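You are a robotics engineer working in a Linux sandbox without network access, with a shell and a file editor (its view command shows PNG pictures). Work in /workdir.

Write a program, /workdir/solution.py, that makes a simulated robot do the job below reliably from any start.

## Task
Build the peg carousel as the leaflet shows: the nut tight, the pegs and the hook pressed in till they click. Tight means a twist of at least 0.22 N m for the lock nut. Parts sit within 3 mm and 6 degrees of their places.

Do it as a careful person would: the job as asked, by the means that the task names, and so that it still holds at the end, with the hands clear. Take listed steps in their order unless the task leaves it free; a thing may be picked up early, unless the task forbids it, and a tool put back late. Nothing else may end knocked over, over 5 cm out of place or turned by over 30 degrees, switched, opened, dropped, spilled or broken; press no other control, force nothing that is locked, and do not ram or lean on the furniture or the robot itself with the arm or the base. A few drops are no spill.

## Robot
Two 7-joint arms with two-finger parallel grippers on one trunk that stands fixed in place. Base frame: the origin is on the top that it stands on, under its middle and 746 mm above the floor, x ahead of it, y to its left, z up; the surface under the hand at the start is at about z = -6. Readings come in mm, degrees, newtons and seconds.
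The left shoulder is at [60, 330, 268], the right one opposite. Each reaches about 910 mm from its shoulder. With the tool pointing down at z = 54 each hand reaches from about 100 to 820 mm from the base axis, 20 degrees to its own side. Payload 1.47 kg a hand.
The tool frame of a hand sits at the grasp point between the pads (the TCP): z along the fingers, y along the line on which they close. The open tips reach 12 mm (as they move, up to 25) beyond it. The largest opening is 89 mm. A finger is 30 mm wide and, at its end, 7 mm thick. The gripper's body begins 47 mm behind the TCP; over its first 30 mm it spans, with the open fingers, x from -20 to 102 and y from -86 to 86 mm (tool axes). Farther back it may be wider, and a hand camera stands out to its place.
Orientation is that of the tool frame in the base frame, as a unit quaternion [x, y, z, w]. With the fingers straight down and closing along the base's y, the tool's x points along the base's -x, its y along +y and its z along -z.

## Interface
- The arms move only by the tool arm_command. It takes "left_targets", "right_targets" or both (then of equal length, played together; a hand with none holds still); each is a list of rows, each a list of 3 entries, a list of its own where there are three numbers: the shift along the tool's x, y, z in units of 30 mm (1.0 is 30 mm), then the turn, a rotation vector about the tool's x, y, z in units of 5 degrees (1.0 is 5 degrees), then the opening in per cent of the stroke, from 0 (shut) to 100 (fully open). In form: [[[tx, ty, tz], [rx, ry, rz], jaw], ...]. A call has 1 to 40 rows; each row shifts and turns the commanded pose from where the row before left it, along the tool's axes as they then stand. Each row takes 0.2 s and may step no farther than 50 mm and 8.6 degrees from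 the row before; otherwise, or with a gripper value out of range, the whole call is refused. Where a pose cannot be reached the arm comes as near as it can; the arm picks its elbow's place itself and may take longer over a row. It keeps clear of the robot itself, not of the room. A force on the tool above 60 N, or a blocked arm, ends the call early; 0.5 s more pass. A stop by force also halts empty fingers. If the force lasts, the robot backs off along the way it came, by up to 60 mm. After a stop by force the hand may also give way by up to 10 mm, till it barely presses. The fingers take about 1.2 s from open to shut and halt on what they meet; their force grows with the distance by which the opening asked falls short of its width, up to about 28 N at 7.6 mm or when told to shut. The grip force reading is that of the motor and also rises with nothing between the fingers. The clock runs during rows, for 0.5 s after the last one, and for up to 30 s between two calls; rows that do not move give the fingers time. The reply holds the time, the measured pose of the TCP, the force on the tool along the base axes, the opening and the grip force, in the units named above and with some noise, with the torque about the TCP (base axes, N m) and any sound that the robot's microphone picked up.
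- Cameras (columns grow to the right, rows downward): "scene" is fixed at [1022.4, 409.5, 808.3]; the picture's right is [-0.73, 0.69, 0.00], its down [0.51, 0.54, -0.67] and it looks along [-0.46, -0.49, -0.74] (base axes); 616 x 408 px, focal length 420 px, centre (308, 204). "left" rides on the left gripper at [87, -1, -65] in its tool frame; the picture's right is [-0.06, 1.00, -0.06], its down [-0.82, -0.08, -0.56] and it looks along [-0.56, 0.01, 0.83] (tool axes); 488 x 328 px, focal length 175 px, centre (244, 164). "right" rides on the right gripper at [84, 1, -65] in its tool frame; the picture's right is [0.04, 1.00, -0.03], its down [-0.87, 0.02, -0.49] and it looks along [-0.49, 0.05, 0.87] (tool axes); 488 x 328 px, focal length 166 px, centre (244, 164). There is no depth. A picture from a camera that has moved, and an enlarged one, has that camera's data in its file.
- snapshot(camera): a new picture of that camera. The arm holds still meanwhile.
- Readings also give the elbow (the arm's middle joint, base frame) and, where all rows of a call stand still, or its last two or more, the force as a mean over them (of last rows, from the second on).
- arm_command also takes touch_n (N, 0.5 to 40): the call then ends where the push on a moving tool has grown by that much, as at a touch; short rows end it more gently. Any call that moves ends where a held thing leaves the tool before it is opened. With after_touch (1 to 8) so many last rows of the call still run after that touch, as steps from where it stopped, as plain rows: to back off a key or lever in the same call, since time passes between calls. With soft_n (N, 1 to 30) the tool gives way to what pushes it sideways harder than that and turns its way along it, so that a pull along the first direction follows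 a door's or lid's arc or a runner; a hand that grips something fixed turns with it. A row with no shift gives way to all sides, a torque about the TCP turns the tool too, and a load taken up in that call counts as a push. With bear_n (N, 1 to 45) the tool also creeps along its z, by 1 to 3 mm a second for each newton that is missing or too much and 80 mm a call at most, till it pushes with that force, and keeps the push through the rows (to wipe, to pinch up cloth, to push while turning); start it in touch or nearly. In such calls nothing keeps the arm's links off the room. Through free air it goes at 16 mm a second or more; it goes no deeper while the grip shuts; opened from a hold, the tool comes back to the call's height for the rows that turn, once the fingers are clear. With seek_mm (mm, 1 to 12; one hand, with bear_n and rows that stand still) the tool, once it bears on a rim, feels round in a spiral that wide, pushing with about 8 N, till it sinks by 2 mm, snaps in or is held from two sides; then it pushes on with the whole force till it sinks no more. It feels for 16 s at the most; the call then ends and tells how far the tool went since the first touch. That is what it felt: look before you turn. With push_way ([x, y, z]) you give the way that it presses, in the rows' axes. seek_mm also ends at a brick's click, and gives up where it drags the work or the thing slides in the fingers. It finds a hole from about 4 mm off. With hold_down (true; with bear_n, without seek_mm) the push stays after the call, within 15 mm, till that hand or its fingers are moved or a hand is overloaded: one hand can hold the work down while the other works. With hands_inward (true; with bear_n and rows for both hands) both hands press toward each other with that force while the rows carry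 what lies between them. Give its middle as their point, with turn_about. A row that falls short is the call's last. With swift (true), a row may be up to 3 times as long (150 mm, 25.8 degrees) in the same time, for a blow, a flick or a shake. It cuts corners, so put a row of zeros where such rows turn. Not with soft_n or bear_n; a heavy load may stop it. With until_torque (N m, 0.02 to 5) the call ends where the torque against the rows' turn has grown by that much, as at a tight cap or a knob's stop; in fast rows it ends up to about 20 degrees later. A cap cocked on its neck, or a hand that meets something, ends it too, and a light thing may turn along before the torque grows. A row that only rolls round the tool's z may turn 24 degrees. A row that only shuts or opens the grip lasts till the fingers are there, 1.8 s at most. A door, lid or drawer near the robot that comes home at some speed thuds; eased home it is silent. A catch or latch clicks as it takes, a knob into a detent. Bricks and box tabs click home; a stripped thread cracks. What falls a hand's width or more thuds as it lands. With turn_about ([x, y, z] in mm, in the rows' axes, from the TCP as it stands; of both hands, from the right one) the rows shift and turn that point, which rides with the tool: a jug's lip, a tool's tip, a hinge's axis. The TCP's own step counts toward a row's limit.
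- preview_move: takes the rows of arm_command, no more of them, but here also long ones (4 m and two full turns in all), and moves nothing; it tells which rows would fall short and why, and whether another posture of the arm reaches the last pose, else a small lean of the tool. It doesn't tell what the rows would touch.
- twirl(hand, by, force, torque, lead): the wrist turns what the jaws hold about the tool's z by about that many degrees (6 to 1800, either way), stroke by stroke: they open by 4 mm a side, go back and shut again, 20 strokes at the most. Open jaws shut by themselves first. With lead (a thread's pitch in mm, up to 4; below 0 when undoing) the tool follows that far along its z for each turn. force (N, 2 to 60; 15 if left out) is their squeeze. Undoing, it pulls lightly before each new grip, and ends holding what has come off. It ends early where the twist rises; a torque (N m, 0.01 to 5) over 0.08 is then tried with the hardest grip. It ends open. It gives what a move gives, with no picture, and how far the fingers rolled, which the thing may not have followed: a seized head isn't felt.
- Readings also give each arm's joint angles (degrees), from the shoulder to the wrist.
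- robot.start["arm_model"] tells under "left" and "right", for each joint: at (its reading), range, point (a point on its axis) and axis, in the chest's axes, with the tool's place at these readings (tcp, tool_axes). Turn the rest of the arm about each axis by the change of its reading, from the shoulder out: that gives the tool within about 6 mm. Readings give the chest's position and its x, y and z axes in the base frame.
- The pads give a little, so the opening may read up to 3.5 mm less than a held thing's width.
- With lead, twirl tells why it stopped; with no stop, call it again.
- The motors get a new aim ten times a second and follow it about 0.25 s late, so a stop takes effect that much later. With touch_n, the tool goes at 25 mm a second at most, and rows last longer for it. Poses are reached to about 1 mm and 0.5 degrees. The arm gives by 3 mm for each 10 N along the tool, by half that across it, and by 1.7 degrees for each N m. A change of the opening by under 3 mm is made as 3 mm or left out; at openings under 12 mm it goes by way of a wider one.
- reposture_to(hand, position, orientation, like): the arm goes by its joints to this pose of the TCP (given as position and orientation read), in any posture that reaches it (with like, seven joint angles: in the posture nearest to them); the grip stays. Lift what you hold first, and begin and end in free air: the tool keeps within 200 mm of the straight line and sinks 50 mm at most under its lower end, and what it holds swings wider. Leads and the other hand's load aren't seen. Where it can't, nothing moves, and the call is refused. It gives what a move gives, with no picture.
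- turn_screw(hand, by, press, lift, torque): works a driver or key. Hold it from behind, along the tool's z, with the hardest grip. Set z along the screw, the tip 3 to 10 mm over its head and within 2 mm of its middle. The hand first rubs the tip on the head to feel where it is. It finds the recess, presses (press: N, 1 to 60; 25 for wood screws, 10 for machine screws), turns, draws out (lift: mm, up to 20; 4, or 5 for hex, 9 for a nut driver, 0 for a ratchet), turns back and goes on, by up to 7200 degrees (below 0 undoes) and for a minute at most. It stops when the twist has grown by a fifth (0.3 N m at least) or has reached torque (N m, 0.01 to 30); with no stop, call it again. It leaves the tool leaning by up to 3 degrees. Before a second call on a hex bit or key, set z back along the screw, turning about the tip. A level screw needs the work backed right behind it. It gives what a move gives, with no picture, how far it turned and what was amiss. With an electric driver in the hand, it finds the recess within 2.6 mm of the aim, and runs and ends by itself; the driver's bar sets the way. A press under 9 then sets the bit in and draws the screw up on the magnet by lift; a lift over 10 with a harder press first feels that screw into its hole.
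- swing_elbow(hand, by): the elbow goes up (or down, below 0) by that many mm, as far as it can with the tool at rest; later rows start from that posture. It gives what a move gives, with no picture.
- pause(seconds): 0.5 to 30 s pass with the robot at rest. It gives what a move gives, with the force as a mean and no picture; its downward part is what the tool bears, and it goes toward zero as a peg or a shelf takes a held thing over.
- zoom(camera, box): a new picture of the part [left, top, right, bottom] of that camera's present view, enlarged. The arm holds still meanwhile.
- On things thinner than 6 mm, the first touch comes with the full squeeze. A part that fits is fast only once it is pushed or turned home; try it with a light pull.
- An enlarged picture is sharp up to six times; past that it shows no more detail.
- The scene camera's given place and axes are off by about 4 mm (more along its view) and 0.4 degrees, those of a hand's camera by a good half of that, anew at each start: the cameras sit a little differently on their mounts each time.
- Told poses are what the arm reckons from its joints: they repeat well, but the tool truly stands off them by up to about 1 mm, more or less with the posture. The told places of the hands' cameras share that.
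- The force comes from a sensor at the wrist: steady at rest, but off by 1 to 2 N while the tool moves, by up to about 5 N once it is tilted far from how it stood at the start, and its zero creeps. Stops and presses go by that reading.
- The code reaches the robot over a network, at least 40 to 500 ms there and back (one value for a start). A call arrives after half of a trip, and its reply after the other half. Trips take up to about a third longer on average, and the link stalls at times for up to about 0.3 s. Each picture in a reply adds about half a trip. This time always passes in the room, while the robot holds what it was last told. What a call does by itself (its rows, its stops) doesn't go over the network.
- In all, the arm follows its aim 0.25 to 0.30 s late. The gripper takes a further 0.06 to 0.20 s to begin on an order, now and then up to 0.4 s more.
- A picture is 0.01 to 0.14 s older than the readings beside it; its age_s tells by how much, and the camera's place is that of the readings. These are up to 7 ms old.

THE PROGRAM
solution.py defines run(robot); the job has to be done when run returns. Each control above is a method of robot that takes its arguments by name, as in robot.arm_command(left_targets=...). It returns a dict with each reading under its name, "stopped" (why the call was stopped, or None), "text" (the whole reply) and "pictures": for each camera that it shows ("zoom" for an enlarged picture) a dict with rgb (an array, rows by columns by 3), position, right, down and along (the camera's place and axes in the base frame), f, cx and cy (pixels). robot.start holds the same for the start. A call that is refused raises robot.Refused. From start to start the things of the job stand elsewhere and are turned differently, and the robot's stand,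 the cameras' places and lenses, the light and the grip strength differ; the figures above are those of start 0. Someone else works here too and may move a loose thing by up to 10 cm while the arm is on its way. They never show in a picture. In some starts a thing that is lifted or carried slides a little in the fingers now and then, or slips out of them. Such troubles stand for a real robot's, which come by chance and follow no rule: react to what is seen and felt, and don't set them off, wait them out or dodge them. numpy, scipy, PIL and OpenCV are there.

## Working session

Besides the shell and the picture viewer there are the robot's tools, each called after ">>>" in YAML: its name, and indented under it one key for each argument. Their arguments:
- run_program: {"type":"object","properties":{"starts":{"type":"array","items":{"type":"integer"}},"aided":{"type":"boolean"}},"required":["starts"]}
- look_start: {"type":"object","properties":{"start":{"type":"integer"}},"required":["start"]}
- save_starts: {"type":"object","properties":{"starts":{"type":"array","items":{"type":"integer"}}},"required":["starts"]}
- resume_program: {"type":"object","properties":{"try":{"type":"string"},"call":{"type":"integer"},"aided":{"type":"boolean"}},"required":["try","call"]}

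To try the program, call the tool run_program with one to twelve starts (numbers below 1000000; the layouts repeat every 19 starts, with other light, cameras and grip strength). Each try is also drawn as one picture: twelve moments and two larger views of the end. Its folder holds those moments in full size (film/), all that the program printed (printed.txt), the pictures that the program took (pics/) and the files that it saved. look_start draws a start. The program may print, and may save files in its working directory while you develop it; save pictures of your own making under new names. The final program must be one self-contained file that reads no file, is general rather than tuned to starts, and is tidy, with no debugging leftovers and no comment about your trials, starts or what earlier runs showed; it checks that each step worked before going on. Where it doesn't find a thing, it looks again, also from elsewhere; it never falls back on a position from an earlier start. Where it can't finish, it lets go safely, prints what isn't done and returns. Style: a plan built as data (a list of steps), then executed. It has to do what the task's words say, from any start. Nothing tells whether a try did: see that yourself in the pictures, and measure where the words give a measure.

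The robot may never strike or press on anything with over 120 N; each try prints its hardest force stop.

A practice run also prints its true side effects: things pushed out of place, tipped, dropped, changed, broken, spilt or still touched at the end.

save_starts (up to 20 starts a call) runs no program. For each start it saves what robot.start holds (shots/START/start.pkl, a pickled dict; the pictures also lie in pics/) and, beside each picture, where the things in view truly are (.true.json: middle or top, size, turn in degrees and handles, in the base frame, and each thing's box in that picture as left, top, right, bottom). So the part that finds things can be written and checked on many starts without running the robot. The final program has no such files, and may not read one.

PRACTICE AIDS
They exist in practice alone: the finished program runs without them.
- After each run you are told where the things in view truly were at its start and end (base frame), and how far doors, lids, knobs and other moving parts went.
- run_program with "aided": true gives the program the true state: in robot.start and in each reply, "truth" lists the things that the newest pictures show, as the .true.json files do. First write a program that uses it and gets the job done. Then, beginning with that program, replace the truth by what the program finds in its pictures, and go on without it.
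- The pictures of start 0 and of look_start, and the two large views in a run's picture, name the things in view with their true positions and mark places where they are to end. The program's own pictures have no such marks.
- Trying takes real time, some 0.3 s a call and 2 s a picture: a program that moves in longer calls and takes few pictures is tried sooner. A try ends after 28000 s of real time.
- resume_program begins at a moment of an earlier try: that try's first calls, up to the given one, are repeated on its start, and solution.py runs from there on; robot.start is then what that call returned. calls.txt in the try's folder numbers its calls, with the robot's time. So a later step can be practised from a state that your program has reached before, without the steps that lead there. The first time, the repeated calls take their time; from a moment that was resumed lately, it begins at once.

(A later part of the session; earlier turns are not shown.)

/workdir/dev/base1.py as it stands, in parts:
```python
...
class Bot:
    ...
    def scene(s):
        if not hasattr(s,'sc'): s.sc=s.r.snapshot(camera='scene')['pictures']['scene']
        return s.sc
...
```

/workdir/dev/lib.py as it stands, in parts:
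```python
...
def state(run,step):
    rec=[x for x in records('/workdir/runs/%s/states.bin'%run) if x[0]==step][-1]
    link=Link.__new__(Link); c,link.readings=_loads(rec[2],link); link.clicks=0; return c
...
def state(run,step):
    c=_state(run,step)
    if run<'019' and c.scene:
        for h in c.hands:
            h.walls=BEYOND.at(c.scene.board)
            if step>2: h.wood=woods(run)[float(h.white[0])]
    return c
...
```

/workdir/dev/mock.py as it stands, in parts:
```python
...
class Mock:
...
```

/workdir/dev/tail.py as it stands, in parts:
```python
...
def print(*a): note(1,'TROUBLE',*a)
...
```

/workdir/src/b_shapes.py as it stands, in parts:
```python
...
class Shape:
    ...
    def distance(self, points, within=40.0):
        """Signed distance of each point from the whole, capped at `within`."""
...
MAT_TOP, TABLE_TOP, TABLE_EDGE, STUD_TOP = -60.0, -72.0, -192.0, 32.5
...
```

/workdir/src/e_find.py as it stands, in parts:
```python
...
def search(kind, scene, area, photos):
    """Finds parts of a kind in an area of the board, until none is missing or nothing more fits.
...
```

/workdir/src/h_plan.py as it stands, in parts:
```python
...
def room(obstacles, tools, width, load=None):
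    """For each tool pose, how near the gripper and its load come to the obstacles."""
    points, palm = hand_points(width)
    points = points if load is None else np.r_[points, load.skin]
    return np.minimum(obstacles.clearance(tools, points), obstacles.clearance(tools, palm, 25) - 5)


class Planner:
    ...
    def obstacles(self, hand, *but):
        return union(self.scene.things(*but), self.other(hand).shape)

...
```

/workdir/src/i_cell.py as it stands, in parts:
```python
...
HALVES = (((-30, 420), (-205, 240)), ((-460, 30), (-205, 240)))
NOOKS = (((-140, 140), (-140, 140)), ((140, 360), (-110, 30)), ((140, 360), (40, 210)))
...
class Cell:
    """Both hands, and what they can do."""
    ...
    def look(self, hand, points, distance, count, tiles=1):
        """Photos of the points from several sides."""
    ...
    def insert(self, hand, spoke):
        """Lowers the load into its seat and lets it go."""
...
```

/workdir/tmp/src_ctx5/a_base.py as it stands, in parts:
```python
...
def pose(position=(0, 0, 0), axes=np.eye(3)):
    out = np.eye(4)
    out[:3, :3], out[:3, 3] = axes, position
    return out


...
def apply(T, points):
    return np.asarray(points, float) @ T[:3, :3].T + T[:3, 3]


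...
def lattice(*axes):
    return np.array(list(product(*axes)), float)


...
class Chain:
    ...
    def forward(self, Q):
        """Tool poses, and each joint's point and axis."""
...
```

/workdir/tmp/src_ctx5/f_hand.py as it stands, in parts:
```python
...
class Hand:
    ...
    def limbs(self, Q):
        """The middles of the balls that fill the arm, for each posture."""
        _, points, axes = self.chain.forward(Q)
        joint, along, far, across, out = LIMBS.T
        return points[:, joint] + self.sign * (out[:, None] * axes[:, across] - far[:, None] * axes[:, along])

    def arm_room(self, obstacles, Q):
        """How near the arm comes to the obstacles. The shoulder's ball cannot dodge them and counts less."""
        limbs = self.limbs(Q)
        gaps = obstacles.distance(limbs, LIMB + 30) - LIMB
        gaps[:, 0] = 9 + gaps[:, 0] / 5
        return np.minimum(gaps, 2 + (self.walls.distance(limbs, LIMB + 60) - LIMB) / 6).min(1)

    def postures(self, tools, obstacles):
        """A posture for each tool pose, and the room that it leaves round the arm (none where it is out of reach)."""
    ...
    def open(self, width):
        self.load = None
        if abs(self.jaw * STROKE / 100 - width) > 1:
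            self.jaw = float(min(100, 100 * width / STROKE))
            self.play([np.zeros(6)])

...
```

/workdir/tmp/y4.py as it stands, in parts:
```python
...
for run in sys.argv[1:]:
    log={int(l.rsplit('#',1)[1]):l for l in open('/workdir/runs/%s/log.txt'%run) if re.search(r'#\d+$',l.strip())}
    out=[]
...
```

```bash
cd /workdir; cat > dev/f.py <<'E'
"""f.py RUN call0 call1 [minforce]: notes, and calls with a force"""
import sys,re
run,a,b=sys.argv[1],int(sys.argv[2]),int(sys.argv[3]); mf=float(sys.argv[4]) if len(sys.argv)>4 else 2.5
for l in open('/workdir/runs/%s/log.txt'%run):
    w=l.split()
    if len(w)<3 or not w[1].isdigit() or not a<=int(w[1])<=b: continue
    m=re.search(r' F \[([^\]]*)\]',l)
    if m and max(abs(float(x)) for x in m.group(1).split())<mf and 'stopped' not in l and 'heard' not in l: continue
    if w[2] in('refit','hub') and mf>0: continue
    l=' '.join(w[1:]).replace('arm_co ','')
    l=re.sub(r"\{'touch_n': (\d+)\}",r't\1',l); l=re.sub(r'stopped in row (\d+) \(\w+ hand\): the force on the tool changed.*?($|\{)',r'TOUCH\1 \2',l); l=re.sub(r"\{'stops so far[^}]*\}",'',l)
    if mf>=0: l=re.sub(r' J \[[^\]]*\]','',l)
    print(l[:170])
E
python dev/f.py 019_start6 306 480; echo; python dev/f.py 019_start17 640 792
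```

```text
306 TROUBLE free what lies under the rack: a yellow peg lay in the way of the red peg
311 rake red peg left True [251.9 -99.6 4.91 251.9 -99.6 -19.1 251.9 -154.6 -19.1]
311 take arm [73.6 2.89 -3.52] left cost 1.11 w 25 41 tilt 0.00 2 3 truth [0.09 -0.65 -0.15]
317 l 1 t14 [532.3 -1.60 90.4] F [0.90 -0.80 0.40] Tz 0.01 w 24.90 TOUCH1 
317 TROUBLE free what lies under the rack: the arm is caught
328 take arm [229.2 -100.1 -54.6] left cost 3.95 w 12 20 tilt 15.00 2 1 truth [0.08 0.40 -0.04]
344 lowered 0.07 [-0.45 -0.28] [0.90 0.10 0.40]
353 rake red peg left True [237.3 -83.9 4.91 237.3 -83.9 -19.1 197.3 -153.2 -19.1]
353 take arm [74.5 2.69 -3.52] left cost 0.86 w 25 41 tilt 0.00 2 3 truth [-0.32 -0.41 -0.15]
363 l 1 t14 [534.5 2.10 93.2] F [1.00 -0.40 0.40] Tz 0.01 w 24.90 TOUCH1 
363 TROUBLE free what lies under the rack: the arm is caught
373 take arm [229.3 -100.7 -54.7] left cost 2.71 w 12 20 tilt 15.00 2 1 truth [-0.49 0.51 0.06]
389 l 1 t4 [516.1 -73.6 91.6] F [1.50 -0.60 3.00] Tz -0.01 w 11.90
389 lowered 0.19 [0.20 0.25] [1.50 -0.60 3.00]
398 rake red peg left True [239.4 -83.9 4.91 239.4 -83.9 -19.1 199.4 -153.2 -19.1]
398 take arm [75.7 3.13 -3.52] left cost 0.86 w 25 41 tilt 0.00 2 3 truth [-0.20 0.31 -0.15]
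404 l 1 t14 [534.5 12.0 93.0] F [-0.70 -11.5 -2.10] Tz 0.12 w 24.90
405 l 1 t14 [536.7 18.1 93.3] F [-2.20 -11.6 -1.20] Tz -0.08 w 24.90
413 l 1 t5 [649.0 91.9 48.9] F [1.10 -1.00 4.30] Tz 0.03 w 24.90
414 l 1 t5 [649.5 94.6 46.2] F [1.20 -1.10 4.30] Tz 0.03 w 24.90
415 l 1 t5 [649.0 93.8 45.9] F [1.10 -1.00 4.20] Tz 0.03 w 24.90
433 survey ((np.float64(112.87651770065992), np.float64(392.8765177006599)), array([-170.36840524, 109.63159476])) #122
433 try hook 0.79 [319.9 -116.4 -49.0] 7 0.88 768
433 try yellow peg 0.71 [232.9 -29.4 2.00] 16 0.93 275
433 try yellow peg 0.70 [328.9 -32.4 2.00] 14 0.47 452
433 try yellow peg 0.62 [301.9 -32.4 5.00] 12 0.55 301
433 try yellow peg 0.41 [328.9 63.6 -4.00] 14 0.48 281
433 try yellow peg 0.34 [298.9 -23.4 29.0] 8 0.52 399
433 try red peg 0.74 [262.9 -68.4 -52.0] 6 0.85 402
433 try red peg 0.70 [253.9 12.6 8.00] 12 0.82 240
433 try red peg 0.69 [280.9 18.6 2.00] 16 0.93 255
433 try red peg 0.44 [232.9 63.6 2.00] 16 0.96 205
433 try red peg 0.20 [208.9 99.6 26.0] 16 0.96 103
433 found [6, 1, 2, 6, 1]
433 TROUBLE free what lies under the rack: the red peg had to be raked out first
444 survey ((-140, 140), (-140, 140)) #125
444 found [6, 1, 2, 6, 1]
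452 survey ((140, 360), (-110, 30)) #133
452 try yellow peg 0.55 [326.0 -20.0 -46.0] 10 0.38 169
452 try yellow peg 0.53 [311.0 -41.0 2.00] 14 0.67 204
452 try yellow peg 0.41 [308.0 -47.0 -25.0] 10 0.51 253
452 try yellow peg 0.40 [338.0 -2.00 -64.0] 2 0.25 149
452 try yellow peg 0.36 [296.0 -68.0 -10.0] 12 0.50 339
452 found [6, 1, 3, 6, 1]
461 survey ((140, 360), (40, 210)) #136
461 try yellow peg 0.73 [281.0 106.0 5.00] 12 0.70 251
461 try yellow peg 0.67 [317.0 94.0 5.00] 14 0.74 319
461 try yellow peg 0.45 [314.0 58.0 -16.0] 16 0.71 226
461 found [6, 1, 6, 6, 1]
467 take arm [-129.0 80.6 -55.3] right cost 1.52 w 12 28 tilt 8.51 2 1 truth [-0.14 -1.05 0.63]
479 r 1 [519.7 -74.4 146.0] F [-7.70 -1.40 34.6] Tz -0.06 w 11.90
480 r 1 [520.2 -73.6 145.4] F [-0.60 0.50 0.70] Tz 0.01 w 11.90 stopped in row 1 (right hand): the force on the tool passed its limit at 67 N (the readings are from after
480 TROUBLE free what lies under the rack: the right arm was stopped: stopped in row 1 (right hand): the force on the tool passed its limit at 67 N (the readings are from

640 TROUBLE free what lies under the rack: a yellow peg lay in the way of the yellow peg
645 rake yellow peg left True [180.4 -86.7 4.91 180.4 -86.7 -19.1 152.9 -134.3 -19.1]
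645 take arm [73.5 0.38 -3.52] left cost 0.91 w 25 41 tilt 0.00 2 3 truth [-0.21 -1.62 0.09]
651 l 1 t14 [519.0 97.6 92.2] F [-0.30 3.40 0.10] Tz -0.12 w 24.80 TOUCH1 
651 TROUBLE free what lies under the rack: the arm is caught
662 take arm [-131.2 103.7 -61.9] right cost 1.31 w 12 28 tilt 13.28 2 1 truth [0.31 0.08 0.49]
668 TROUBLE free what lies under the rack: the arm has to be taken anew
670 r 2 t3 [370.8 -148.0 54.5] F [0.40 -0.60 0.80] Tz 0.01 w 11.90 TOUCH2 
677 take arm [-129.2 101.2 -62.9] right cost 1.46 w 12 28 tilt 1.68 2 1 truth [-0.30 0.07 1.48]
696 r 1 t4 [518.0 12.3 105.9] F [0.30 -0.50 0.50] Tz 0.01 w 11.90 TOUCH1 
696 lowered 15.11 [-0.17 0.49] [0.30 -0.50 0.50]
697 r 5 {'bear_n': 9, 'seek_mm': 4} [517.3 16.0 91.4] F [0.60 -0.80 0.40] Tz 0.02 w 11.90 stopped in row 5 (right hand): it sank and bears again, or is held from two side
697 sought 0.60 [-0.63 4.19]
707 rake yellow peg left True [181.6 -86.5 4.91 181.6 -86.5 -19.1 154.1 -134.1 -19.1]
707 take arm [75.5 0.45 -3.52] left cost 0.91 w 25 41 tilt 0.00 2 3 truth [-0.22 3.38 0.09]
715 l 1 t14 [519.7 98.4 94.6] F [1.00 -2.60 -1.20] Tz 0.04 w 24.80
716 l 1 t14 [518.7 111.6 96.1] F [0.40 -11.9 -2.70] Tz -0.06 w 24.80
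717 l 1 t14 [520.3 119.3 95.1] F [-0.60 -10.7 -2.00] Tz -0.05 w 24.80
729 l 1 t5 [610.2 154.5 71.3] F [2.70 2.40 0.10] Tz -0.15 w 24.80
751 survey ((np.float64(110.4052881558367), np.float64(390.40528815583673)), array([-178.69156249, 101.30843751])) #294
751 try hook 0.81 [281.4 -112.7 -46.0] 8 0.89 868
751 try yellow peg 0.67 [131.4 -100.7 -52.0] 3 0.81 543
751 try yellow peg 0.65 [284.4 13.3 5.00] 14 0.89 186
751 try yellow peg 0.43 [326.4 10.3 -1.00] 16 0.78 240
751 try red peg 0.58 [317.4 -22.7 5.00] 16 0.88 286
751 try red peg 0.55 [233.4 19.3 2.00] 16 0.88 223
751 found [6, 1, 6, 6, 1]
751 TROUBLE free what lies under the rack: the yellow peg had to be raked out first
757 take arm [-126.2 103.4 -61.7] right cost 1.53 w 12 28 tilt 13.31 2 1 truth [0.84 0.12 0.24]
764 TROUBLE free what lies under the rack: the arm has to be taken anew
766 r 2 t3 [367.6 -147.1 54.0] F [0.90 -0.40 0.00] Tz 0.02 w 11.90 TOUCH2 
773 take arm [-128.8 101.4 -62.6] right cost 1.25 w 12 28 tilt 1.72 2 1 truth [-0.12 -0.39 1.15]
784 r 1 [519.8 18.3 142.1] F [-3.00 -0.30 22.1] Tz -0.01 w 11.90
785 r 1 [516.9 11.5 119.2] F [-1.60 -1.00 15.6] Tz 0.01 w 11.60
786 r 1 [517.0 11.6 119.4] F [-0.10 -2.40 9.20] Tz 0.11 w 11.60
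787 r 1 [515.9 13.6 120.1] F [1.20 -1.10 2.60] Tz -0.02 w 11.60
790 r 4 t4 [515.9 13.1 119.7] F [1.00 -0.50 -0.40] Tz 0.01 w 11.60 TOUCH2 
791 r 4 t4 [515.9 14.2 119.7] F [1.30 0.00 -0.40] Tz 0.02 w 11.60 TOUCH1 
791 lowered 47.60 [5.10 1.71] [1.30 0.00 -0.40]
792 r 5 {'bear_n': 9, 'seek_mm': 4} [514.7 17.5 111.1] F [0.80 0.00 0.30] Tz 0.00 w 11.60 stopped in row 5 (right hand): it sank and bears again, or is held from two side
792 sought 38.83 [4.18 5.08]
792 TROUBLE free what lies under the rack: the arm does not go into its seat
```

```bash
cd /workdir; cat src/c_photo.py src/e_find.py
```

```text
# ---------------------------------------------------------------- pictures

# For each colour: a range of tints, and how surely they count as that colour. Pale is white that may lie in shadow.
SURENESS = {"blue": ((0.17, 0.57), (0, 1)), "red": ((0.15, 0.55), (0, 1)), "yellow": ((0.08, 0.43), (0, 1)),
            "white": ((-1, 0), (0, 1)), "pale": ((-1.7, 0), (-0.7, 1))}


def camera_pose(picture):
    axes = np.c_[picture["right"], picture["down"], picture["along"]]
    return pose(picture["position"], Rotation.from_matrix(axes).as_matrix())


class Photo:
    """A picture with its camera, its palette and the known things that may stand in the view."""

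    def __init__(self, rgb, f, centre, T, white=(255, 255, 255), wood=None, screens=NOTHING):
        self.rgb, self.f, self.centre, self.T = rgb, f, np.asarray(centre) - 0.5, T
        self.white, self.wood, self.screens = np.float32(white), wood, screens
        self.size = np.array(rgb.shape[1::-1])
        self.scores = {}

    def behind(self, shape):
        """The same photo, with one more thing that may stand in its view."""
        twin = copy(self)
        twin.screens = union(self.screens, shape)
        return twin

    def project(self, points):
        d = (np.asarray(points) - self.T[:3, 3]) @ self.T[:3, :3]
        return d[..., :2] / np.maximum(d[..., 2:], 5) * self.f + self.centre

    def scale(self, points):
        """Pixels per mm at these points."""
        return self.f / np.maximum((points - self.T[:3, 3]) @ self.T[:3, 2], 5)

    def sees(self, points):
        pixels = self.project(points)
        seen = ((pixels > 2) & (pixels < self.size - 3)).all(1)
        if seen.any():
            drawn = self.project(self.screens.corners)
            near = ((drawn.min(1) < pixels[seen].max(0)) & (drawn.max(1) > pixels[seen].min(0))).all(1)
            seen &= ~self.screens[near].hides(points, self.T[:3, 3])
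        return seen

    def at(self, image, points):
        """An image's values at those of the points that are in view."""
        return sample(image, [self.project(points)])[0, self.sees(points)]

    def paint(self, image, shape, value, grow=0):
        """Fills the shape's silhouette in an image of the picture's size."""
        for corners in np.int32(np.clip(self.project(shape.corners), -2e4, 2e4) * 8):
            hull = cv2.convexHull(corners)
            cv2.fillConvexPoly(image, hull, value, shift=3)
            if grow:
                cv2.polylines(image, [hull], True, value, 2 * grow, shift=3)
        return image

    def layers(self, colour):
        """Per pixel, how surely it has the colour, and a plain measure of it to place edges by."""
        if colour not in self.scores:
            rgb = cv2.GaussianBlur(self.rgb / self.white, (0, 0), 0.7)
            sure = np.interp(tint(np.log(rgb + 0.05), colour), *SURENESS[colour])
            if colour in ("red", "yellow"):
                like_wood = np.clip(chroma(rgb) @ self.wood / norm(self.wood) ** 2, 0, 1.25)[..., None] * self.wood
                sure = np.minimum(sure, np.maximum(norm(chroma(rgb) - like_wood, axis=2) / 0.12 - 0.4, 0.28))
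            self.scores[colour] = np.float32(np.dstack([sure, tint(rgb, colour)]))
        return self.scores[colour]

    def score(self, colour):
        return np.maximum(self.layers(colour)[..., 0], 0)


def chroma(rgb):
    """The logarithms of red over green and of green over blue."""
    return -np.diff(np.log(rgb + 0.05))


def tint(rgb, colour):
    r, g, b = np.moveaxis(rgb, -1, 0)
    if colour == "blue":
        return b - r
    if colour == "red":
        return r - g - 0.8 * np.maximum(g - b, 0)
    return g - b - np.abs(r - g) if colour == "yellow" else g - 1.5 * np.abs(r - b)


def sample(image, pixels):
    pixels = np.float32(pixels)
    return cv2.remap(image, pixels[..., 0], pixels[..., 1], cv2.INTER_LINEAR)


def find_edges(layers, pixels, normals, reach):
    """Along each outward normal, the offset and depth of the best fall in colour within reach."""
    span = int(np.ceil(reach)) + 6
    steps = np.arange(-span, span + 1.0)
    sure, plain = np.moveaxis(sample(layers, pixels[:, None] + steps[:, None] * normals[:, None]), -1, 0)
    fall = sure[:, 3:-6] - sure[:, 8:-1]
    best = (fall * (1 - 0.5 * (steps[4:-5] / span) ** 2)).argmax(1)
    window = best[:, None] + np.arange(8)
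    slope = np.take_along_axis(plain[:, :-1] - plain[:, 1:], window, 1)
    slope = np.maximum(slope - 0.35 * slope.max(1, keepdims=True), 1e-6)
    return (slope * (steps[window] + 0.5)).sum(1) / slope.sum(1), fall[np.arange(len(best)), best]


def fit_edges(outline, images, T, photos, slack, reaches):
    """Moves a pose till its outline lies on the edges in the photos.

    slack is the expected error along and about the thing's own axes; each photo may show it a little swollen
    and shifted. Returns the pose and, for each point of the outline in view, how well it met an edge.
    """
    first, step = T, np.zeros(6 + 3 * len(photos))
    for reach in reaches:
        rows, errors, depths = [], [], []
        for k, (photo, image) in enumerate(zip(photos, images)):
            points, normals = outline(T, photo)
            if len(points) < 8:
                continue
            pixels, scale = photo.project(points), photo.scale(points)
            offset, depth = find_edges(image, pixels, normals, reach * scale.mean())
            way = np.c_[normals, -((pixels - photo.centre) * normals).sum(1) / photo.f] @ photo.T[:3, :3].T @ T[:3, :3]
            spin = np.radians(np.cross(apply(inv(T), points), way))
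            flaws = np.c_[np.ones(len(points)), 0.003 * photo.f * normals] / scale[:, None]
            rows.append(np.c_[way, spin, np.kron(np.arange(len(photos)) == k, flaws)])
            errors.append(offset / scale)
            depths.append(depth)
        if not rows:
            return T, np.zeros(1)
        A, b, firm = np.concatenate(rows), np.concatenate(errors), np.clip(np.concatenate(depths) * 4 - 0.4, 0, 1)
        stiff = 1 / np.r_[slack, np.ones(3 * len(photos))] ** 2
        pull = stiff * np.r_[untwist(inv(T) @ first), np.zeros(3 * len(photos))]
        step[:6] = 0
        for width in (reach, reach / 2, reach / 4):
            weight = 0.3 * firm / (1 + ((b - A @ step) / width) ** 2) ** 2
            step = np.linalg.solve((A.T * weight) @ A + np.diag(stiff), (A.T * weight) @ b + pull)
        T = T @ twist(step)
    return T, firm / (1 + ((b - A @ step) / 1.1) ** 4)


def silhouette(shape, pitch, T, photo):
    """Points in view on the outline of a shape at a pose, and their outward normals in the picture."""
    shape = shape.at(T)
    hulls = [corners[cv2.convexHull(np.float32(pixels), returnPoints=False)[:, 0]]
             for corners, pixels in zip(shape.corners, photo.project(shape.corners))]
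    starts, ends = np.concatenate(hulls), np.concatenate([np.roll(hull, -1, 0) for hull in hulls])
    run = np.r_[0, np.cumsum(norm(ends - starts, axis=1))]
    part, edge = np.modf(np.interp(np.arange(pitch / 2, run[-1], pitch), run, np.arange(len(run))))
    starts, ends = starts[edge.astype(int)], ends[edge.astype(int)]
    points, along = starts + part[:, None] * (ends - starts), photo.project(ends) - photo.project(starts)
    normals = np.c_[along[:, 1], -along[:, 0]] / (norm(along, axis=1)[:, None] + 1e-9)
    filled = photo.paint(np.zeros(photo.rgb.shape[:2], np.uint8), shape, 255)
    keep = sample(filled, [photo.project(points) + 2.5 * normals])[0] < 60
    keep[keep] = photo.sees(points[keep])
    return points[keep], normals[keep]


def socket_outline(T, photo):
    """The rims of the hub's six sockets, with normals that point into them."""
    sides = [T @ turn(z=60 * k) @ shift(SOCKET_RADIUS) @ turn(z=90 * j) for k in range(6) for j in range(4)]
    rim = np.c_[np.ones(6), np.linspace(-0.7, 0.7, 6), np.zeros(6)] * SOCKET_HALF
    points, ahead = (np.concatenate([apply(S, rim + (0, dy, 0)) for S in sides]) for dy in (0, 0.1))
    along, seen = photo.project(ahead) - photo.project(points), photo.sees(points)
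    return points[seen], (np.c_[along[:, 1], -along[:, 0]] / norm(along, axis=1)[:, None])[seen]


def spot_hub(photo, middle, half, pitch, yaws):
    """The best match of the hub's top on the level patch round a point: its quality and pose."""
    steps = np.arange(-half, half, pitch)
    grid = np.stack(np.broadcast_arrays(steps[:, None], steps, 0), -1) + middle
    flat = sample(np.float32(photo.rgb.min(2)), photo.project(grid))
    n = int(52 / pitch)
    x, y = np.mgrid[-n:n + 1, -n:n + 1] * pitch
    found = []
    for yaw in yaws:
        radius, angle = np.hypot(x, y), np.radians(wrap(heading((x, y)) - yaw, 60))
        socket = np.maximum(np.abs(radius * np.cos(angle) - SOCKET_RADIUS), np.abs(radius * np.sin(angle)))
        model = cv2.GaussianBlur(np.float32((radius < 36) & (socket > SOCKET_HALF)), (0, 0), 1)
        match = cv2.matchTemplate(flat, model, cv2.TM_CCOEFF_NORMED)
        match[cv2.matchTemplate(flat, model, cv2.TM_CCOEFF) < 20 * model.var() * model.size] = 0
        i, j = np.unravel_index(match.argmax(), match.shape)
        found.append((match[i, j], pose(grid[i + n, j + n]) @ turn(z=yaw)))
    return max(found, key=lambda item: item[0])


def measure_hub(photo, near):
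    """The hub's pose from one close picture, the colour of its top and the quality of the fit."""
    T = spot_hub(photo, near, 85, 0.8, np.arange(60, 120, 4))[1]
    lands = [apply(T @ turn(z=30 + 60 * k), [(r, 0, 0) for r in (20, 24, 28, 31)]) for k in range(6)]
    white = np.median(sample(photo.rgb, photo.project(lands)), (0, 1))
    bright = np.float32(np.clip((photo.rgb.mean(2) / white.mean() - 0.45) / 0.5, 0, 1))
    T, met = fit_edges(socket_outline, [np.dstack([bright, bright])], T, [photo], (30, 30, 30, 1, 1, 10), (3, 3, 2, 1, 0.7, 0.5))
    return T, white, met.mean()


# ---------------------------------------------------------------- finding things

LEAFLET_LEAN = shift(z=6) @ turn(x=-30)
LEAFLET = union(box(214, (-4, 12), (-6, 311)).at(LEAFLET_LEAN), box(200, (60, 150), (0, 100)))


def locate(part, photos, slack=(8, 8, 8, 20, 20, 20), reaches=(7, 5, 4, 3, 2, 1.5), pivot=None, shape=None):
    """A part's pose refined in the photos, and how well each point of its outline was met.

    slack holds along and about the axes of pivot, or else of the part at its middle.
    """
    kind = part.kind
    pivot = part.T @ pose(kind.middle) if pivot is None else pivot
    inner = inv(pivot) @ part.T
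    drawn = (shape or kind.shape).at(inner)

    def outline(T, photo):
        points, normals = silhouette(drawn, 1.7, T, photo)
        if kind is NUT:
            face = 13 * (apply(inv(T @ inner), photo.T[:3, 3])[2] > 0)
            rim, outward = silhouette(disc(4.3, (face, face + 0.01)), 0.7, T @ inner, photo)
            return np.r_[points, rim], np.r_[normals, -outward]
        return points, normals

    T, met = fit_edges(outline, [photo.layers(kind.colour) for photo in photos], pivot, photos, slack, reaches)
    return T @ inner, met


def shown(photos, colour, points):
    """How much of the colour the photos show at those of the points that they see."""
    values = np.concatenate([photo.at(photo.score(colour), points) for photo in photos])
    return values.mean() if len(values) else 0.0


def learn_palette(board, photos):
    """A camera's white, by the grey mat, and the chroma that the wooden table has for it."""
    def colours(points):
        return np.concatenate([photo.at(photo.rgb, points) for photo in photos])

    grey = np.median(colours(apply(board, lattice(range(-300, 301, 10), range(-120, 121, 20), [MAT_TOP]))), 0)
    white = np.float32(photos[0].white[1] * grey / grey[1] * (1.045, 1, 0.95))
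    table = colours(apply(board, lattice(range(-380, 381, 10), (-175, -155), [TABLE_TOP])))
    return white, np.median(chroma(table / white), 0)


def find_leaflet(board, photos):
    """The leaflet's stand: a white sheet that rises from the table behind the board."""
    across = np.linspace(-200, 200, 12)
    inside = [(x, 0, 10) for x in across] + [(x, 0, z) for x in (-200, 200) for z in (30, 60, 90, 120)]
    outside = [(x, -10, -6) for x in across] + [(x, 0, z) for x in (-225, 225) for z in (10, 20, 30, 40)]
    places = np.array([board @ shift(x, y, TABLE_TOP) for x in range(-160, 161, 8) for y in range(136, 250, 4)])
    places = np.concatenate([places @ turn(z=yaw) for yaw in range(-16, 17, 2)])
    score = 0
    for probes, sign in ((inside, 1), (outside, -1)):
        points = apply(LEAFLET_LEAN, probes) @ places[:, :3, :3].transpose(0, 2, 1) + places[:, None, :3, 3]
        score += sign * sum(sample(photo.score("white"), photo.project(points)).mean(1) for photo in photos)
    outline = partial(silhouette, box(210, (0, 3), (0, 297)).at(LEAFLET_LEAN), 8)
    return LEAFLET.at(fit_edges(outline, [photo.layers("white") for photo in photos], places[score.argmax()], photos,
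                                (5, 5, 0.01, 0.01, 0.01, 2), (9, 9, 6, 3))[0])


def find_cloth(board, photos):
    """Boxes round wide things whose colour is much warmer than the table's."""
    grid = lattice(range(-630, 540, 6), range(-190, 320, 6), [-45])
    points, edge = apply(board, grid), apply(board, lattice(range(-380, 381, 10), (-175, -155), [TABLE_TOP]))
    votes = np.zeros(len(grid))
    warmth = [np.float32(np.log((photo.rgb[..., 0] + 6.0) / (photo.rgb[..., 2] + 6.0) * photo.white[2] / photo.white[0]))
              for photo in photos]
    wood = np.median(np.concatenate([photo.at(image, edge) for photo, image in zip(photos, warmth)]))
    for photo, image in zip(photos, warmth):
        votes += np.sign(sample(image, [photo.project(points)])[0] - wood - 0.25) * photo.sees(points)
    wide = cv2.morphologyEx(np.uint8(votes > 0).reshape(195, -1), cv2.MORPH_OPEN, np.ones((8, 8)))
    count, labels = cv2.connectedComponents(wide)
    spans = [np.percentile(grid[labels.ravel() == k], (0, 100), axis=0).T for k in range(1, count)]
    return [box(x + (inset, -inset), y + (inset, -inset), (TABLE_TOP, top)).at(board)
            for x, y, _ in spans for inset, top in ((-8, -25), (12, 10))]


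def find_racked(board, photos, known):
    """The parts that sit in their racks and are not yet known."""
    found = []
    for kind in KINDS:
        for home in kind.homes:
            part = Part(kind, board @ home, racked=True)
            if any(norm(other.middle - part.middle) < 10 for other in known + found):
                continue
            if shown(photos, kind.colour, part.skin[kind.skin[:, 2] > 4]) > 0.35:
                part.T, met = locate(part, photos, (1, 1, 0.1, 0.01, 0.01, 1), (4, 3, 2, 1.5), part.T, kind.top)
                if met.mean() > 0.63 and len(met) > 40 and norm(untwist(inv(board @ home) @ part.T)) < 3.5:
                    found.append(part)
    return found


@lru_cache(None)
def templates(kind, pitch):
    """For each stance and heading: the turn, and voxel offsets from the anchor inside and beside the part."""
    cloud = np.random.default_rng(0).uniform(kind.skin.min(0) - 14, kind.skin.max(0) + 14, (8000, 3))
    inside = cloud[kind.shape.distance(cloud) < -1.2][:40]
    out = []
    for stance in kind.stances:
        around, skin = apply(stance, cloud[:1500]), apply(stance, kind.skin)
        gap = norm(around[:, None, :2] - skin[::3, :2], axis=2).min(1)
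        beside = cloud[np.argsort(np.abs(gap - 10) + 0.2 * np.abs(around[:, 2] - skin[:, 2].mean()))[:20]]
        for yaw in range(0, 360, 60 if kind is NUT else 10):
            T = turn(z=yaw) @ stance
            out.append((T, np.round(apply(T, np.r_[inside, beside] - kind.anchor) / pitch).astype(int)))
    return tuple(np.array(column) for column in zip(*out))


def search(kind, scene, area, photos):
    """Finds parts of a kind in an area of the board, until none is missing or nothing more fits.

    The photos vote for voxels by colour; the part's templates that match the votes best are fitted.
    """
    board, known, solids, pitch, pad = scene.board, scene.parts, scene.solids, 3.0, 32
    low, high = np.array([*area, (TABLE_TOP + 2, 50)]).T
    counts = ((high - low) / pitch).astype(int)
    voxels = np.float32(apply(board, np.indices(counts).reshape(3, -1).T * pitch + low))
    pixels = [np.float32(photo.project(voxels)).reshape(counts[0], -1, 2) for photo in photos]
    images = [cv2.GaussianBlur(photo.score(kind.colour), (0, 0), 1.5) for photo in photos]
    explained = [part.bulk for part in known if part.kind.colour == kind.colour] + scene.furniture
    if kind is NUT:
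        explained.append(disc(37, (-10, 0)).at(board))
    found, failures, untried = [], 0, np.ones(len(voxels), bool)
    turns, offsets = templates(kind, pitch)
    weights = np.float32(np.r_[np.full(40, 1 / 40), np.full(20, -1 / 20)])
    while failures < 4 and sum(part.kind is kind for part in known + found) < kind.count:
        for (photo, image), shape in product(zip(photos, images), explained):
            photo.paint(image, shape, 0, 3)
        votes = (sum(sample(image, where) for image, where in zip(images, pixels)) / len(photos)).reshape(counts)
        relief = (votes - cv2.blur(votes, (31, 31))).ravel()
        seeds = np.flatnonzero((relief > 0.1) & untried)[::2]
        seeds = seeds[np.argsort(-relief[seeds])[:4000]]
        seeds = seeds[solids.distance(voxels[seeds]) > 1][:1200] if len(seeds) else seeds
        if len(seeds) == 0:
            break
        padded = np.pad(votes, pad)
        strides = np.array(padded.strides) // padded.itemsize
        flat = (np.array(np.unravel_index(seeds, counts)).T + pad) @ strides
        scores = np.array([padded.ravel()[flat[:, None] + offset @ strides] @ weights for offset in offsets])
        spot = voxels[seeds[scores.max(0).argmax()]]
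        scores *= norm(voxels[seeds] - spot, axis=1) < 50
        best = scores.max(1)
        of_each_stance = [row[best[row].argmax()] for row in np.arange(len(best)).reshape(len(kind.stances), -1)]
        fits = []
        for k in {*np.argsort(-best)[:4], *of_each_stance}:
            if best[k] > max(0.7 * best.max(), 0.1):
                T = pose(voxels[seeds[scores[k].argmax()]], board[:3, :3]) @ turns[k] @ inv(pose(kind.anchor))
                fits.append(locate(Part(kind, T), photos))
                if kind in (YELLOW, RED):
                    fits.append(locate(Part(kind, T @ shift(z=-42) @ turn(y=180)), photos))
        fits = [fit for fit in fits if solids.distance(apply(fit[0], kind.skin)).min() > -4]
        T, met = max(fits, key=lambda fit: (fit[1] - 0.6).sum(), default=(None, np.zeros(1)))
        note(2, 'try', kind.name, best.max(), apply(inv(board), spot), len(fits), met.mean(), len(met))
        if met.mean() > 0.6 and len(met) > 60:
            found.append(Part(kind, locate(Part(kind, T), photos, reaches=(4, 3, 2, 1.5, 1))[0]))
            explained = [found[-1].bulk]
        else:
            failures += 1
            untried &= norm(voxels - spot, axis=1) > 25
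    return found
```

View /workdir/start0/pics/000_scene.png

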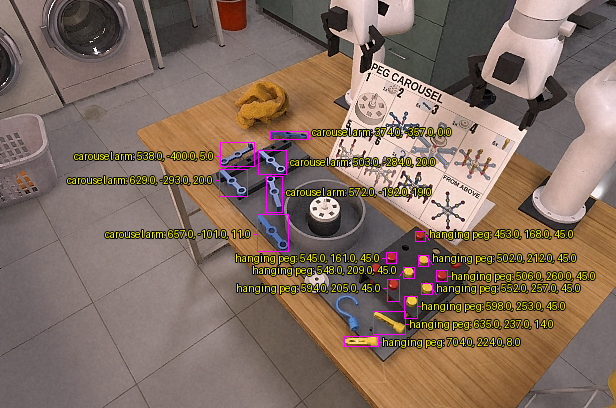

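```bash
cd /workdir; cat src/d_parts.py
```

```text
# ---------------------------------------------------------------- the parts

EYES = (47.2, 93.0)
OPENINGS, RELEASE = (16, 8), 8   # how much wider than a part the fingers open
THREAD_START, NUT_HOME, HOOK_HOME, LEAD = 16.0, 8.0, 22.5, 1.25

# A pair of faces to pinch: the frame's y is the closing line. A round one has the part's z as its axis.
Pinch = namedtuple("Pinch", "frame width is_round cost")
Grips = namedtuple("Grips", "tools pinches costs groups seats passes")


@dataclass(eq=False)
class Kind:
    """What is known of a kind of part, in its own frame (z up when it is built in)."""

    name: str
    colour: str
    count: int
    shape: Shape
    bulk: Shape      # a simpler shape that holds it
    anchor: tuple    # a point well inside it
    stances: list    # the ways it may lie, apart from its heading
    homes: list      # its places in a rack
    pinches: list    # the first is the one to seat it by
    spins: range     # the turns about its z that give the same assembly
    entry: float     # how far above its seat it first meets the carousel
    bed: Shape       # what it sits on there
    lean: float      # how far the tool may lean while it seats it

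    def __post_init__(self):
        self.skin = self.shape.skin(5)
        self.middle = (self.skin.min(0) + self.skin.max(0)) / 2
        self.is_round = len(self.spins) > 6
        self.top = self.shape[self.shape.bounds[1][:, 2] > 1]


@dataclass(eq=False)
class Part:
    kind: Kind
    T: np.ndarray
    pinch: Pinch = None
    racked: bool = False
    clicked: bool = False
    misses: int = 0

    @property
    def bulk(self):
        return self.kind.bulk.at(self.T)

    @property
    def skin(self):
        return apply(self.T, self.kind.skin)

    @property
    def middle(self):
        return apply(self.T, self.kind.middle)


ARM = Kind(
    "arm", "blue", 6,
    shape=union(box((-6, 37), 6, (0, 8)), box((57, 83), 6, (0, 8)), box(5, 5, (-15, 0)),
                *(ring(7.5, 12.4, (0, 8), 12).at(shift(x)) for x in EYES)),
    bulk=union(box((-6, 93), 6, (0, 8)), box(5, 5, (-15, 0)), *(disc(12.6, (0, 8)).at(shift(x)) for x in EYES)),
    anchor=(66, 0, 4),
    stances=[turn(y=pitch) @ turn(x=roll) for roll in (0, 90, 180, 270) for pitch in (-14, 0, 14)],
    homes=[shift(-296.3, y, -41.7) for y in (-105, -63, -21, 21, 63, 105)],
    pinches=[Pinch(shift(16, 0, 4) @ DOWN, 12, False, 0),
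             Pinch(shift(EYES[1], 0, 4) @ DOWN, 25, True, 0.5),
             Pinch(shift(EYES[0], 0, 4) @ DOWN, 25, True, 3),
             Pinch(shift(88, 0, 4) @ turn(x=90), 8, False, 0)],
    spins=range(1), entry=15, lean=30,
    bed=union(JIG, *(box((18, 130), 7, (0, 8)).at(turn(z=yaw)) for yaw in (-60, 60))).at(shift(-SOCKET_RADIUS)))
NUT = Kind(
    "lock nut", "pale", 1,
    shape=union(disc(26.5, (0, 3.5)), disc(17.7, (0, 13))), bulk=union(disc(26.5, (0, 3.5)), disc(18, (0, 13))),
    anchor=(0, 0, 5), stances=[turn(), turn(x=180), turn(x=138)], homes=[],
    pinches=[Pinch(shift(z=8.5) @ DOWN, 36, True, 0), Pinch(shift(z=2) @ DOWN, 53, True, 3)],
    spins=range(0, 360, 15), entry=16.5, bed=disc(60, (-20, 0)), lean=30)
PEG_STANCES = ((76, 10), (76, 80), (94, 10), (94, 80), (45, 45), (0, 0))
YELLOW, RED = (Kind(
    colour + " peg", colour, 6,
    shape=union(disc(10, (0, 10)), disc(10, (12, 10), 0.8), disc(7.4, (-8, 0)), box(6, 4, (-42, -8)),
                box(6, 4, (-54, -42), (0.5, 1))),
    bulk=union(disc(10, (0, 12)), disc(7.4, (-8, 0)), disc(6.3, (-54, -8))),
    anchor=(0, 0, -12), stances=[turn(y=lean) @ turn(z=roll) for lean, roll in PEG_STANCES],
    homes=[shift(x, y) for y in (-34, 104, 12, 58) for x in (200, 248, 296)],
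    pinches=[Pinch(shift(z=5) @ DOWN, 20, True, 0), Pinch(shift(z=-30) @ DOWN, 8, True, 0),
             Pinch(shift(z=-21) @ turn(x=90), 66, False, 2)],
    spins=range(0, 360, 15), entry=54, bed=disc(14, (-20, 0)), lean=45) for colour in ("yellow", "red"))
HOOK_SHAPE = union(disc(9, (0, 22.5)), wire(3, [(0, 22), (0, 29)] + [(20.5 * np.cos(a), 57 + 20.5 * np.sin(a))
                                                                    for a in np.radians(np.linspace(212, -12, 11))]))
HOOK = Kind(
    "hook", "blue", 1, shape=HOOK_SHAPE, bulk=HOOK_SHAPE, anchor=(0, 0, 12),
    stances=[turn()] + [turn(x=lean) @ turn(z=face) for lean in (84, 98) for face in (0, 180)], homes=[],
    pinches=[Pinch(shift(z=50) @ DOWN, 6, False, 0), Pinch(shift(z=11) @ turn(z=90) @ DOWN, 18, True, 0),
             Pinch(shift(z=57) @ turn(z=90) @ DOWN, 46, False, 2)],
    spins=range(0, 360, 180), entry=10, bed=disc(60, (-20, 0)), lean=30)
KINDS = (ARM, NUT, YELLOW, RED, HOOK)


def pad_places(kind, pinch):
    """Pitch, side and depth of the fingertips at which the pads lie on a pinch alone, and what they cover of it."""
    plane = lattice(range(-22, 23), [pinch.width / 2 - 0.5], range(-32, 33))
    faces = plane[kind.shape.distance(apply(pinch.frame, plane)) < 0]
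    whole = apply(inv(pinch.frame), kind.shape.skin(2))
    for pitch in range(0, 360, 15):
        (face_x, _, face_z), (x, y, z) = (apply(turn(y=-pitch), points).T for points in (faces, whole))
        wide = np.abs(y) > pinch.width / 2 + 0.8
        for side, depth in product(range(-20, 21, 4), (-14, -8, -4, -1.5, 0, 1.3, 2.6, 4, 6, 8, 11, 14)):
            on = (np.abs(face_x - side) < 14.5) & (face_z < depth - 0.5) & (face_z > depth - 39)
            if on.sum() < 13 or (wide & (np.abs(x - side) < 18) & (z < depth + 1.5)).any() or z.min() < depth - 62:
                continue
            if not pinch.is_round or min(faces[on, 0].max(), -faces[on, 0].min()) >= 2:
                yield pitch, side, depth, on.sum(), abs(face_x[on].mean() - side) + 0.4 * (depth - face_z[on].mean())


@lru_cache(None)
def grips(kind):
    """All tool poses that hold a part, in its frame; which of them can seat it, and which can pass it on."""
    out, first = [], kind.pinches[0]
    wanted = box(16, first.width / 2 + 15, (-70, 3)).at(first.frame)
    for index, pinch in enumerate(kind.pinches):
        places, outposts = list(pad_places(kind, pinch)), hand_outposts(pinch.width)
        plenty = min(170, max(place[3] for place in places))
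        for (pitch, side, depth, area, off), flip in product(places, (0, 1)):
            tool = pinch.frame @ turn(y=pitch) @ shift(side, 0, depth - tip(pinch.width)) @ turn(z=180 * flip)
            seats = (index == 0 and abs(wrap(pitch)) <= kind.lean and area > 0.5 * plenty
                     and kind.bed.clearance(tool, np.r_[outposts, hand_outposts(pinch.width + RELEASE)])[0] > 1.2)
            passes = wanted.clearance(tool, outposts)[0] > 3
            if area > 0.3 * plenty:
                cost = pinch.cost + 4 * nearness(area, plenty) + 0.05 * off
                out.append((tool, index, cost, 1000 * index + pitch + flip, seats, passes))
    return Grips(*(np.array(column) for column in zip(*out)))


def levelled(T, pinch):
    """The pose into which level pads turn a part that lies askew."""
    frame = T @ pinch.frame
    if abs(frame[2, 1]) > 0.65:
        return T
    pitch = 15 * round(heading((frame[2, 2], -frame[2, 0])) / 15)
    return pose(frame[:3, 3]) @ turn(z=heading(frame[:, 1]) - 90) @ turn(y=pitch) @ inv(pinch.frame)


def squared(held, pinch):
    """A part's pose in the tool's frame, set as the shut pads make it lie."""
    frame = held @ pinch.frame
    line = frame[:3, 1] * np.sign(frame[1, 1])
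    if pinch.is_round:
        line = np.array([0, 1, 0]) - held[1, 2] * held[:3, 2]
    spin = Rotation.align_vectors([(0, 1, 0)], [line])[0].as_matrix()
    return pose(frame[:3, 3] * (1, 0, 1), spin @ frame[:3, :3]) @ inv(pinch.frame)
```

```bash
cd /workdir; export OMP_NUM_THREADS=1 OPENBLAS_NUM_THREADS=1
grep -h "has been moved\|no longer" runs/01[5-9]*/log.txt | cut -c1-120 | head; grep -c leant runs/019*/log.txt | tr '\n' ' '; python dev/f.py 019_start17 110 190 | cut -c1-140 | grep -v " try " ; cat > tmp/r3.py <<'E'
import sys; sys.path.insert(0,'/workdir/dev')
from mock import *
import lib
def diag(c,h,goal):
    B=c.scene.board; o=c.planner.obstacles(h); Q,g=h.postures(goal,o)
    print('  NO WAY',h.side,apply(inv(B),h.pose[:3,3]),np.degrees(h.joints).round(),'->',apply(inv(B),goal[:3,3]),(inv(B)@goal)[:3,2],np.degrees(Q[0]).round(),g,room(o,goal,h.width,h.load))
    sw=np.linspace(h.joints,Q[0],9); print('     arm',h.arm_room(o,sw).round(),(o.distance(h.limbs(sw),99)).argmin(1),'hand',room(o,h.chain.forward(sw)[0],h.width,h.load).round())
_t=Cell.travel
def travel(c,h,goal):
    try: _t(c,h,goal)
    except Trouble: diag(c,h,goal)
Cell.travel=travel
def looks(c,areas):
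    for area in areas:
        low, high = np.transpose(area)
        hand, size = c.hands[int(sum(area[0]) < 0)], norm(high - low)
        floor = apply(c.scene.board, lattice(*np.linspace(low + 25, high - 25, 15).T, [MAT_TOP + 8]))
        c.look(hand, floor[c.scene.jig.distance(floor) > 2], 130 + 0.4 * size, 4)
if __name__=='__main__':
  for run,step in (('019_start12',2),('019_start17',5)):
    c=state(run,step); Mock(c); print(run); looks(c,NOOKS+HALVES)
E
python tmp/r3.py
```

```text
1062  428   TROUBLE set in yellow peg 2: the yellow peg is no longer where it was seen
1245  519   TROUBLE set in yellow peg 3: the yellow peg is no longer where it was seen
1894  850   TROUBLE set in yellow peg 5: the yellow peg is no longer where it was seen
3172 1489   TROUBLE set in red peg 5: the red peg is no longer where it was seen
2124  879   TROUBLE set the hook on: the hook is no longer where it was seen
2247  965   TROUBLE set the hook on: the hook is no longer where it was seen
2058  865   TROUBLE set the hook on: the hook is no longer where it was seen
 530  248   TROUBLE set the lock nut on: the lock nut is no longer where it was seen
1214  453   TROUBLE set in yellow peg 1: the yellow peg is no longer where it was seen
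2044  842   TROUBLE set the hook on: the hook is no longer where it was seen
runs/019_start0/log.txt:0 runs/019_start1/log.txt:0 runs/019_start10/log.txt:0 runs/019_start11/log.txt:1 runs/019_start12/log.txt:0 runs/019_start14/log.txt:0 runs/019_start15/log.txt:0 runs/019_start16/log.txt:0 runs/019_start17/log.txt:0 runs/019_start18/log.txt:0 runs/019_start6/log.txt:0 runs/019_start7/log.txt:0 113 ==== STEP 5 set in arm 3 t 181.10
118 take arm [-237.5 68.5 -47.4] right cost 1.58 w 12 28 tilt 28.14 2 1 truth [1.00 0.39 1.01]
125 r 2 t14 [458.8 -277.4 113.5] F [0.70 -0.40 -0.60] Tz -0.01 w 0.00 stopped in row 2 (right hand): the held thing left the tool; the comma
125 TROUBLE set in arm 3: the arm slipped out of the fingers
136 survey ((-140, 140), (-140, 140)) #18
136 found [5, 1, 6, 6, 1]
144 survey ((140, 360), (-110, 30)) #25
144 found [5, 1, 6, 6, 1]
152 survey ((140, 360), (40, 210)) #31
152 found [5, 1, 6, 6, 1]
172 survey ((-30, 420), (-205, 240)) #46
172 found [5, 1, 6, 6, 1]
185 TROUBLE set in arm 3: the right arm has no free way
019_start12
  NO WAY right [-277.75 -109.41  262.89] [-17.  16.   1.  84.  33.  98.  62.] -> [-442.26  173.91  107.62] [ 0.71 -0.49 -0.51] [-125.  -32.   45.  159.   54.  103.  120.] [8.77] [20.]
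     arm [  9.   4.  -1.  -6.  -9. -11.  -8.   0.   9.] [0 0 0 0 0 0 0 1 1] hand [20. 20. 20. 20. 20. 20. 20. 20. 20.]
  NO WAY right [-277.75 -109.41  262.89] [-17.  16.   1.  84.  33.  98.  62.] -> [-442.26  173.91  107.62] [ 0.71 -0.49 -0.51] [-125.  -32.   45.  159.   54.  103.  120.] [8.77] [20.]
     arm [  9.   4.  -1.  -6.  -9. -11.  -8.   0.   9.] [0 0 0 0 0 0 0 1 1] hand [20. 20. 20. 20. 20. 20. 20. 20. 20.]
019_start17
```

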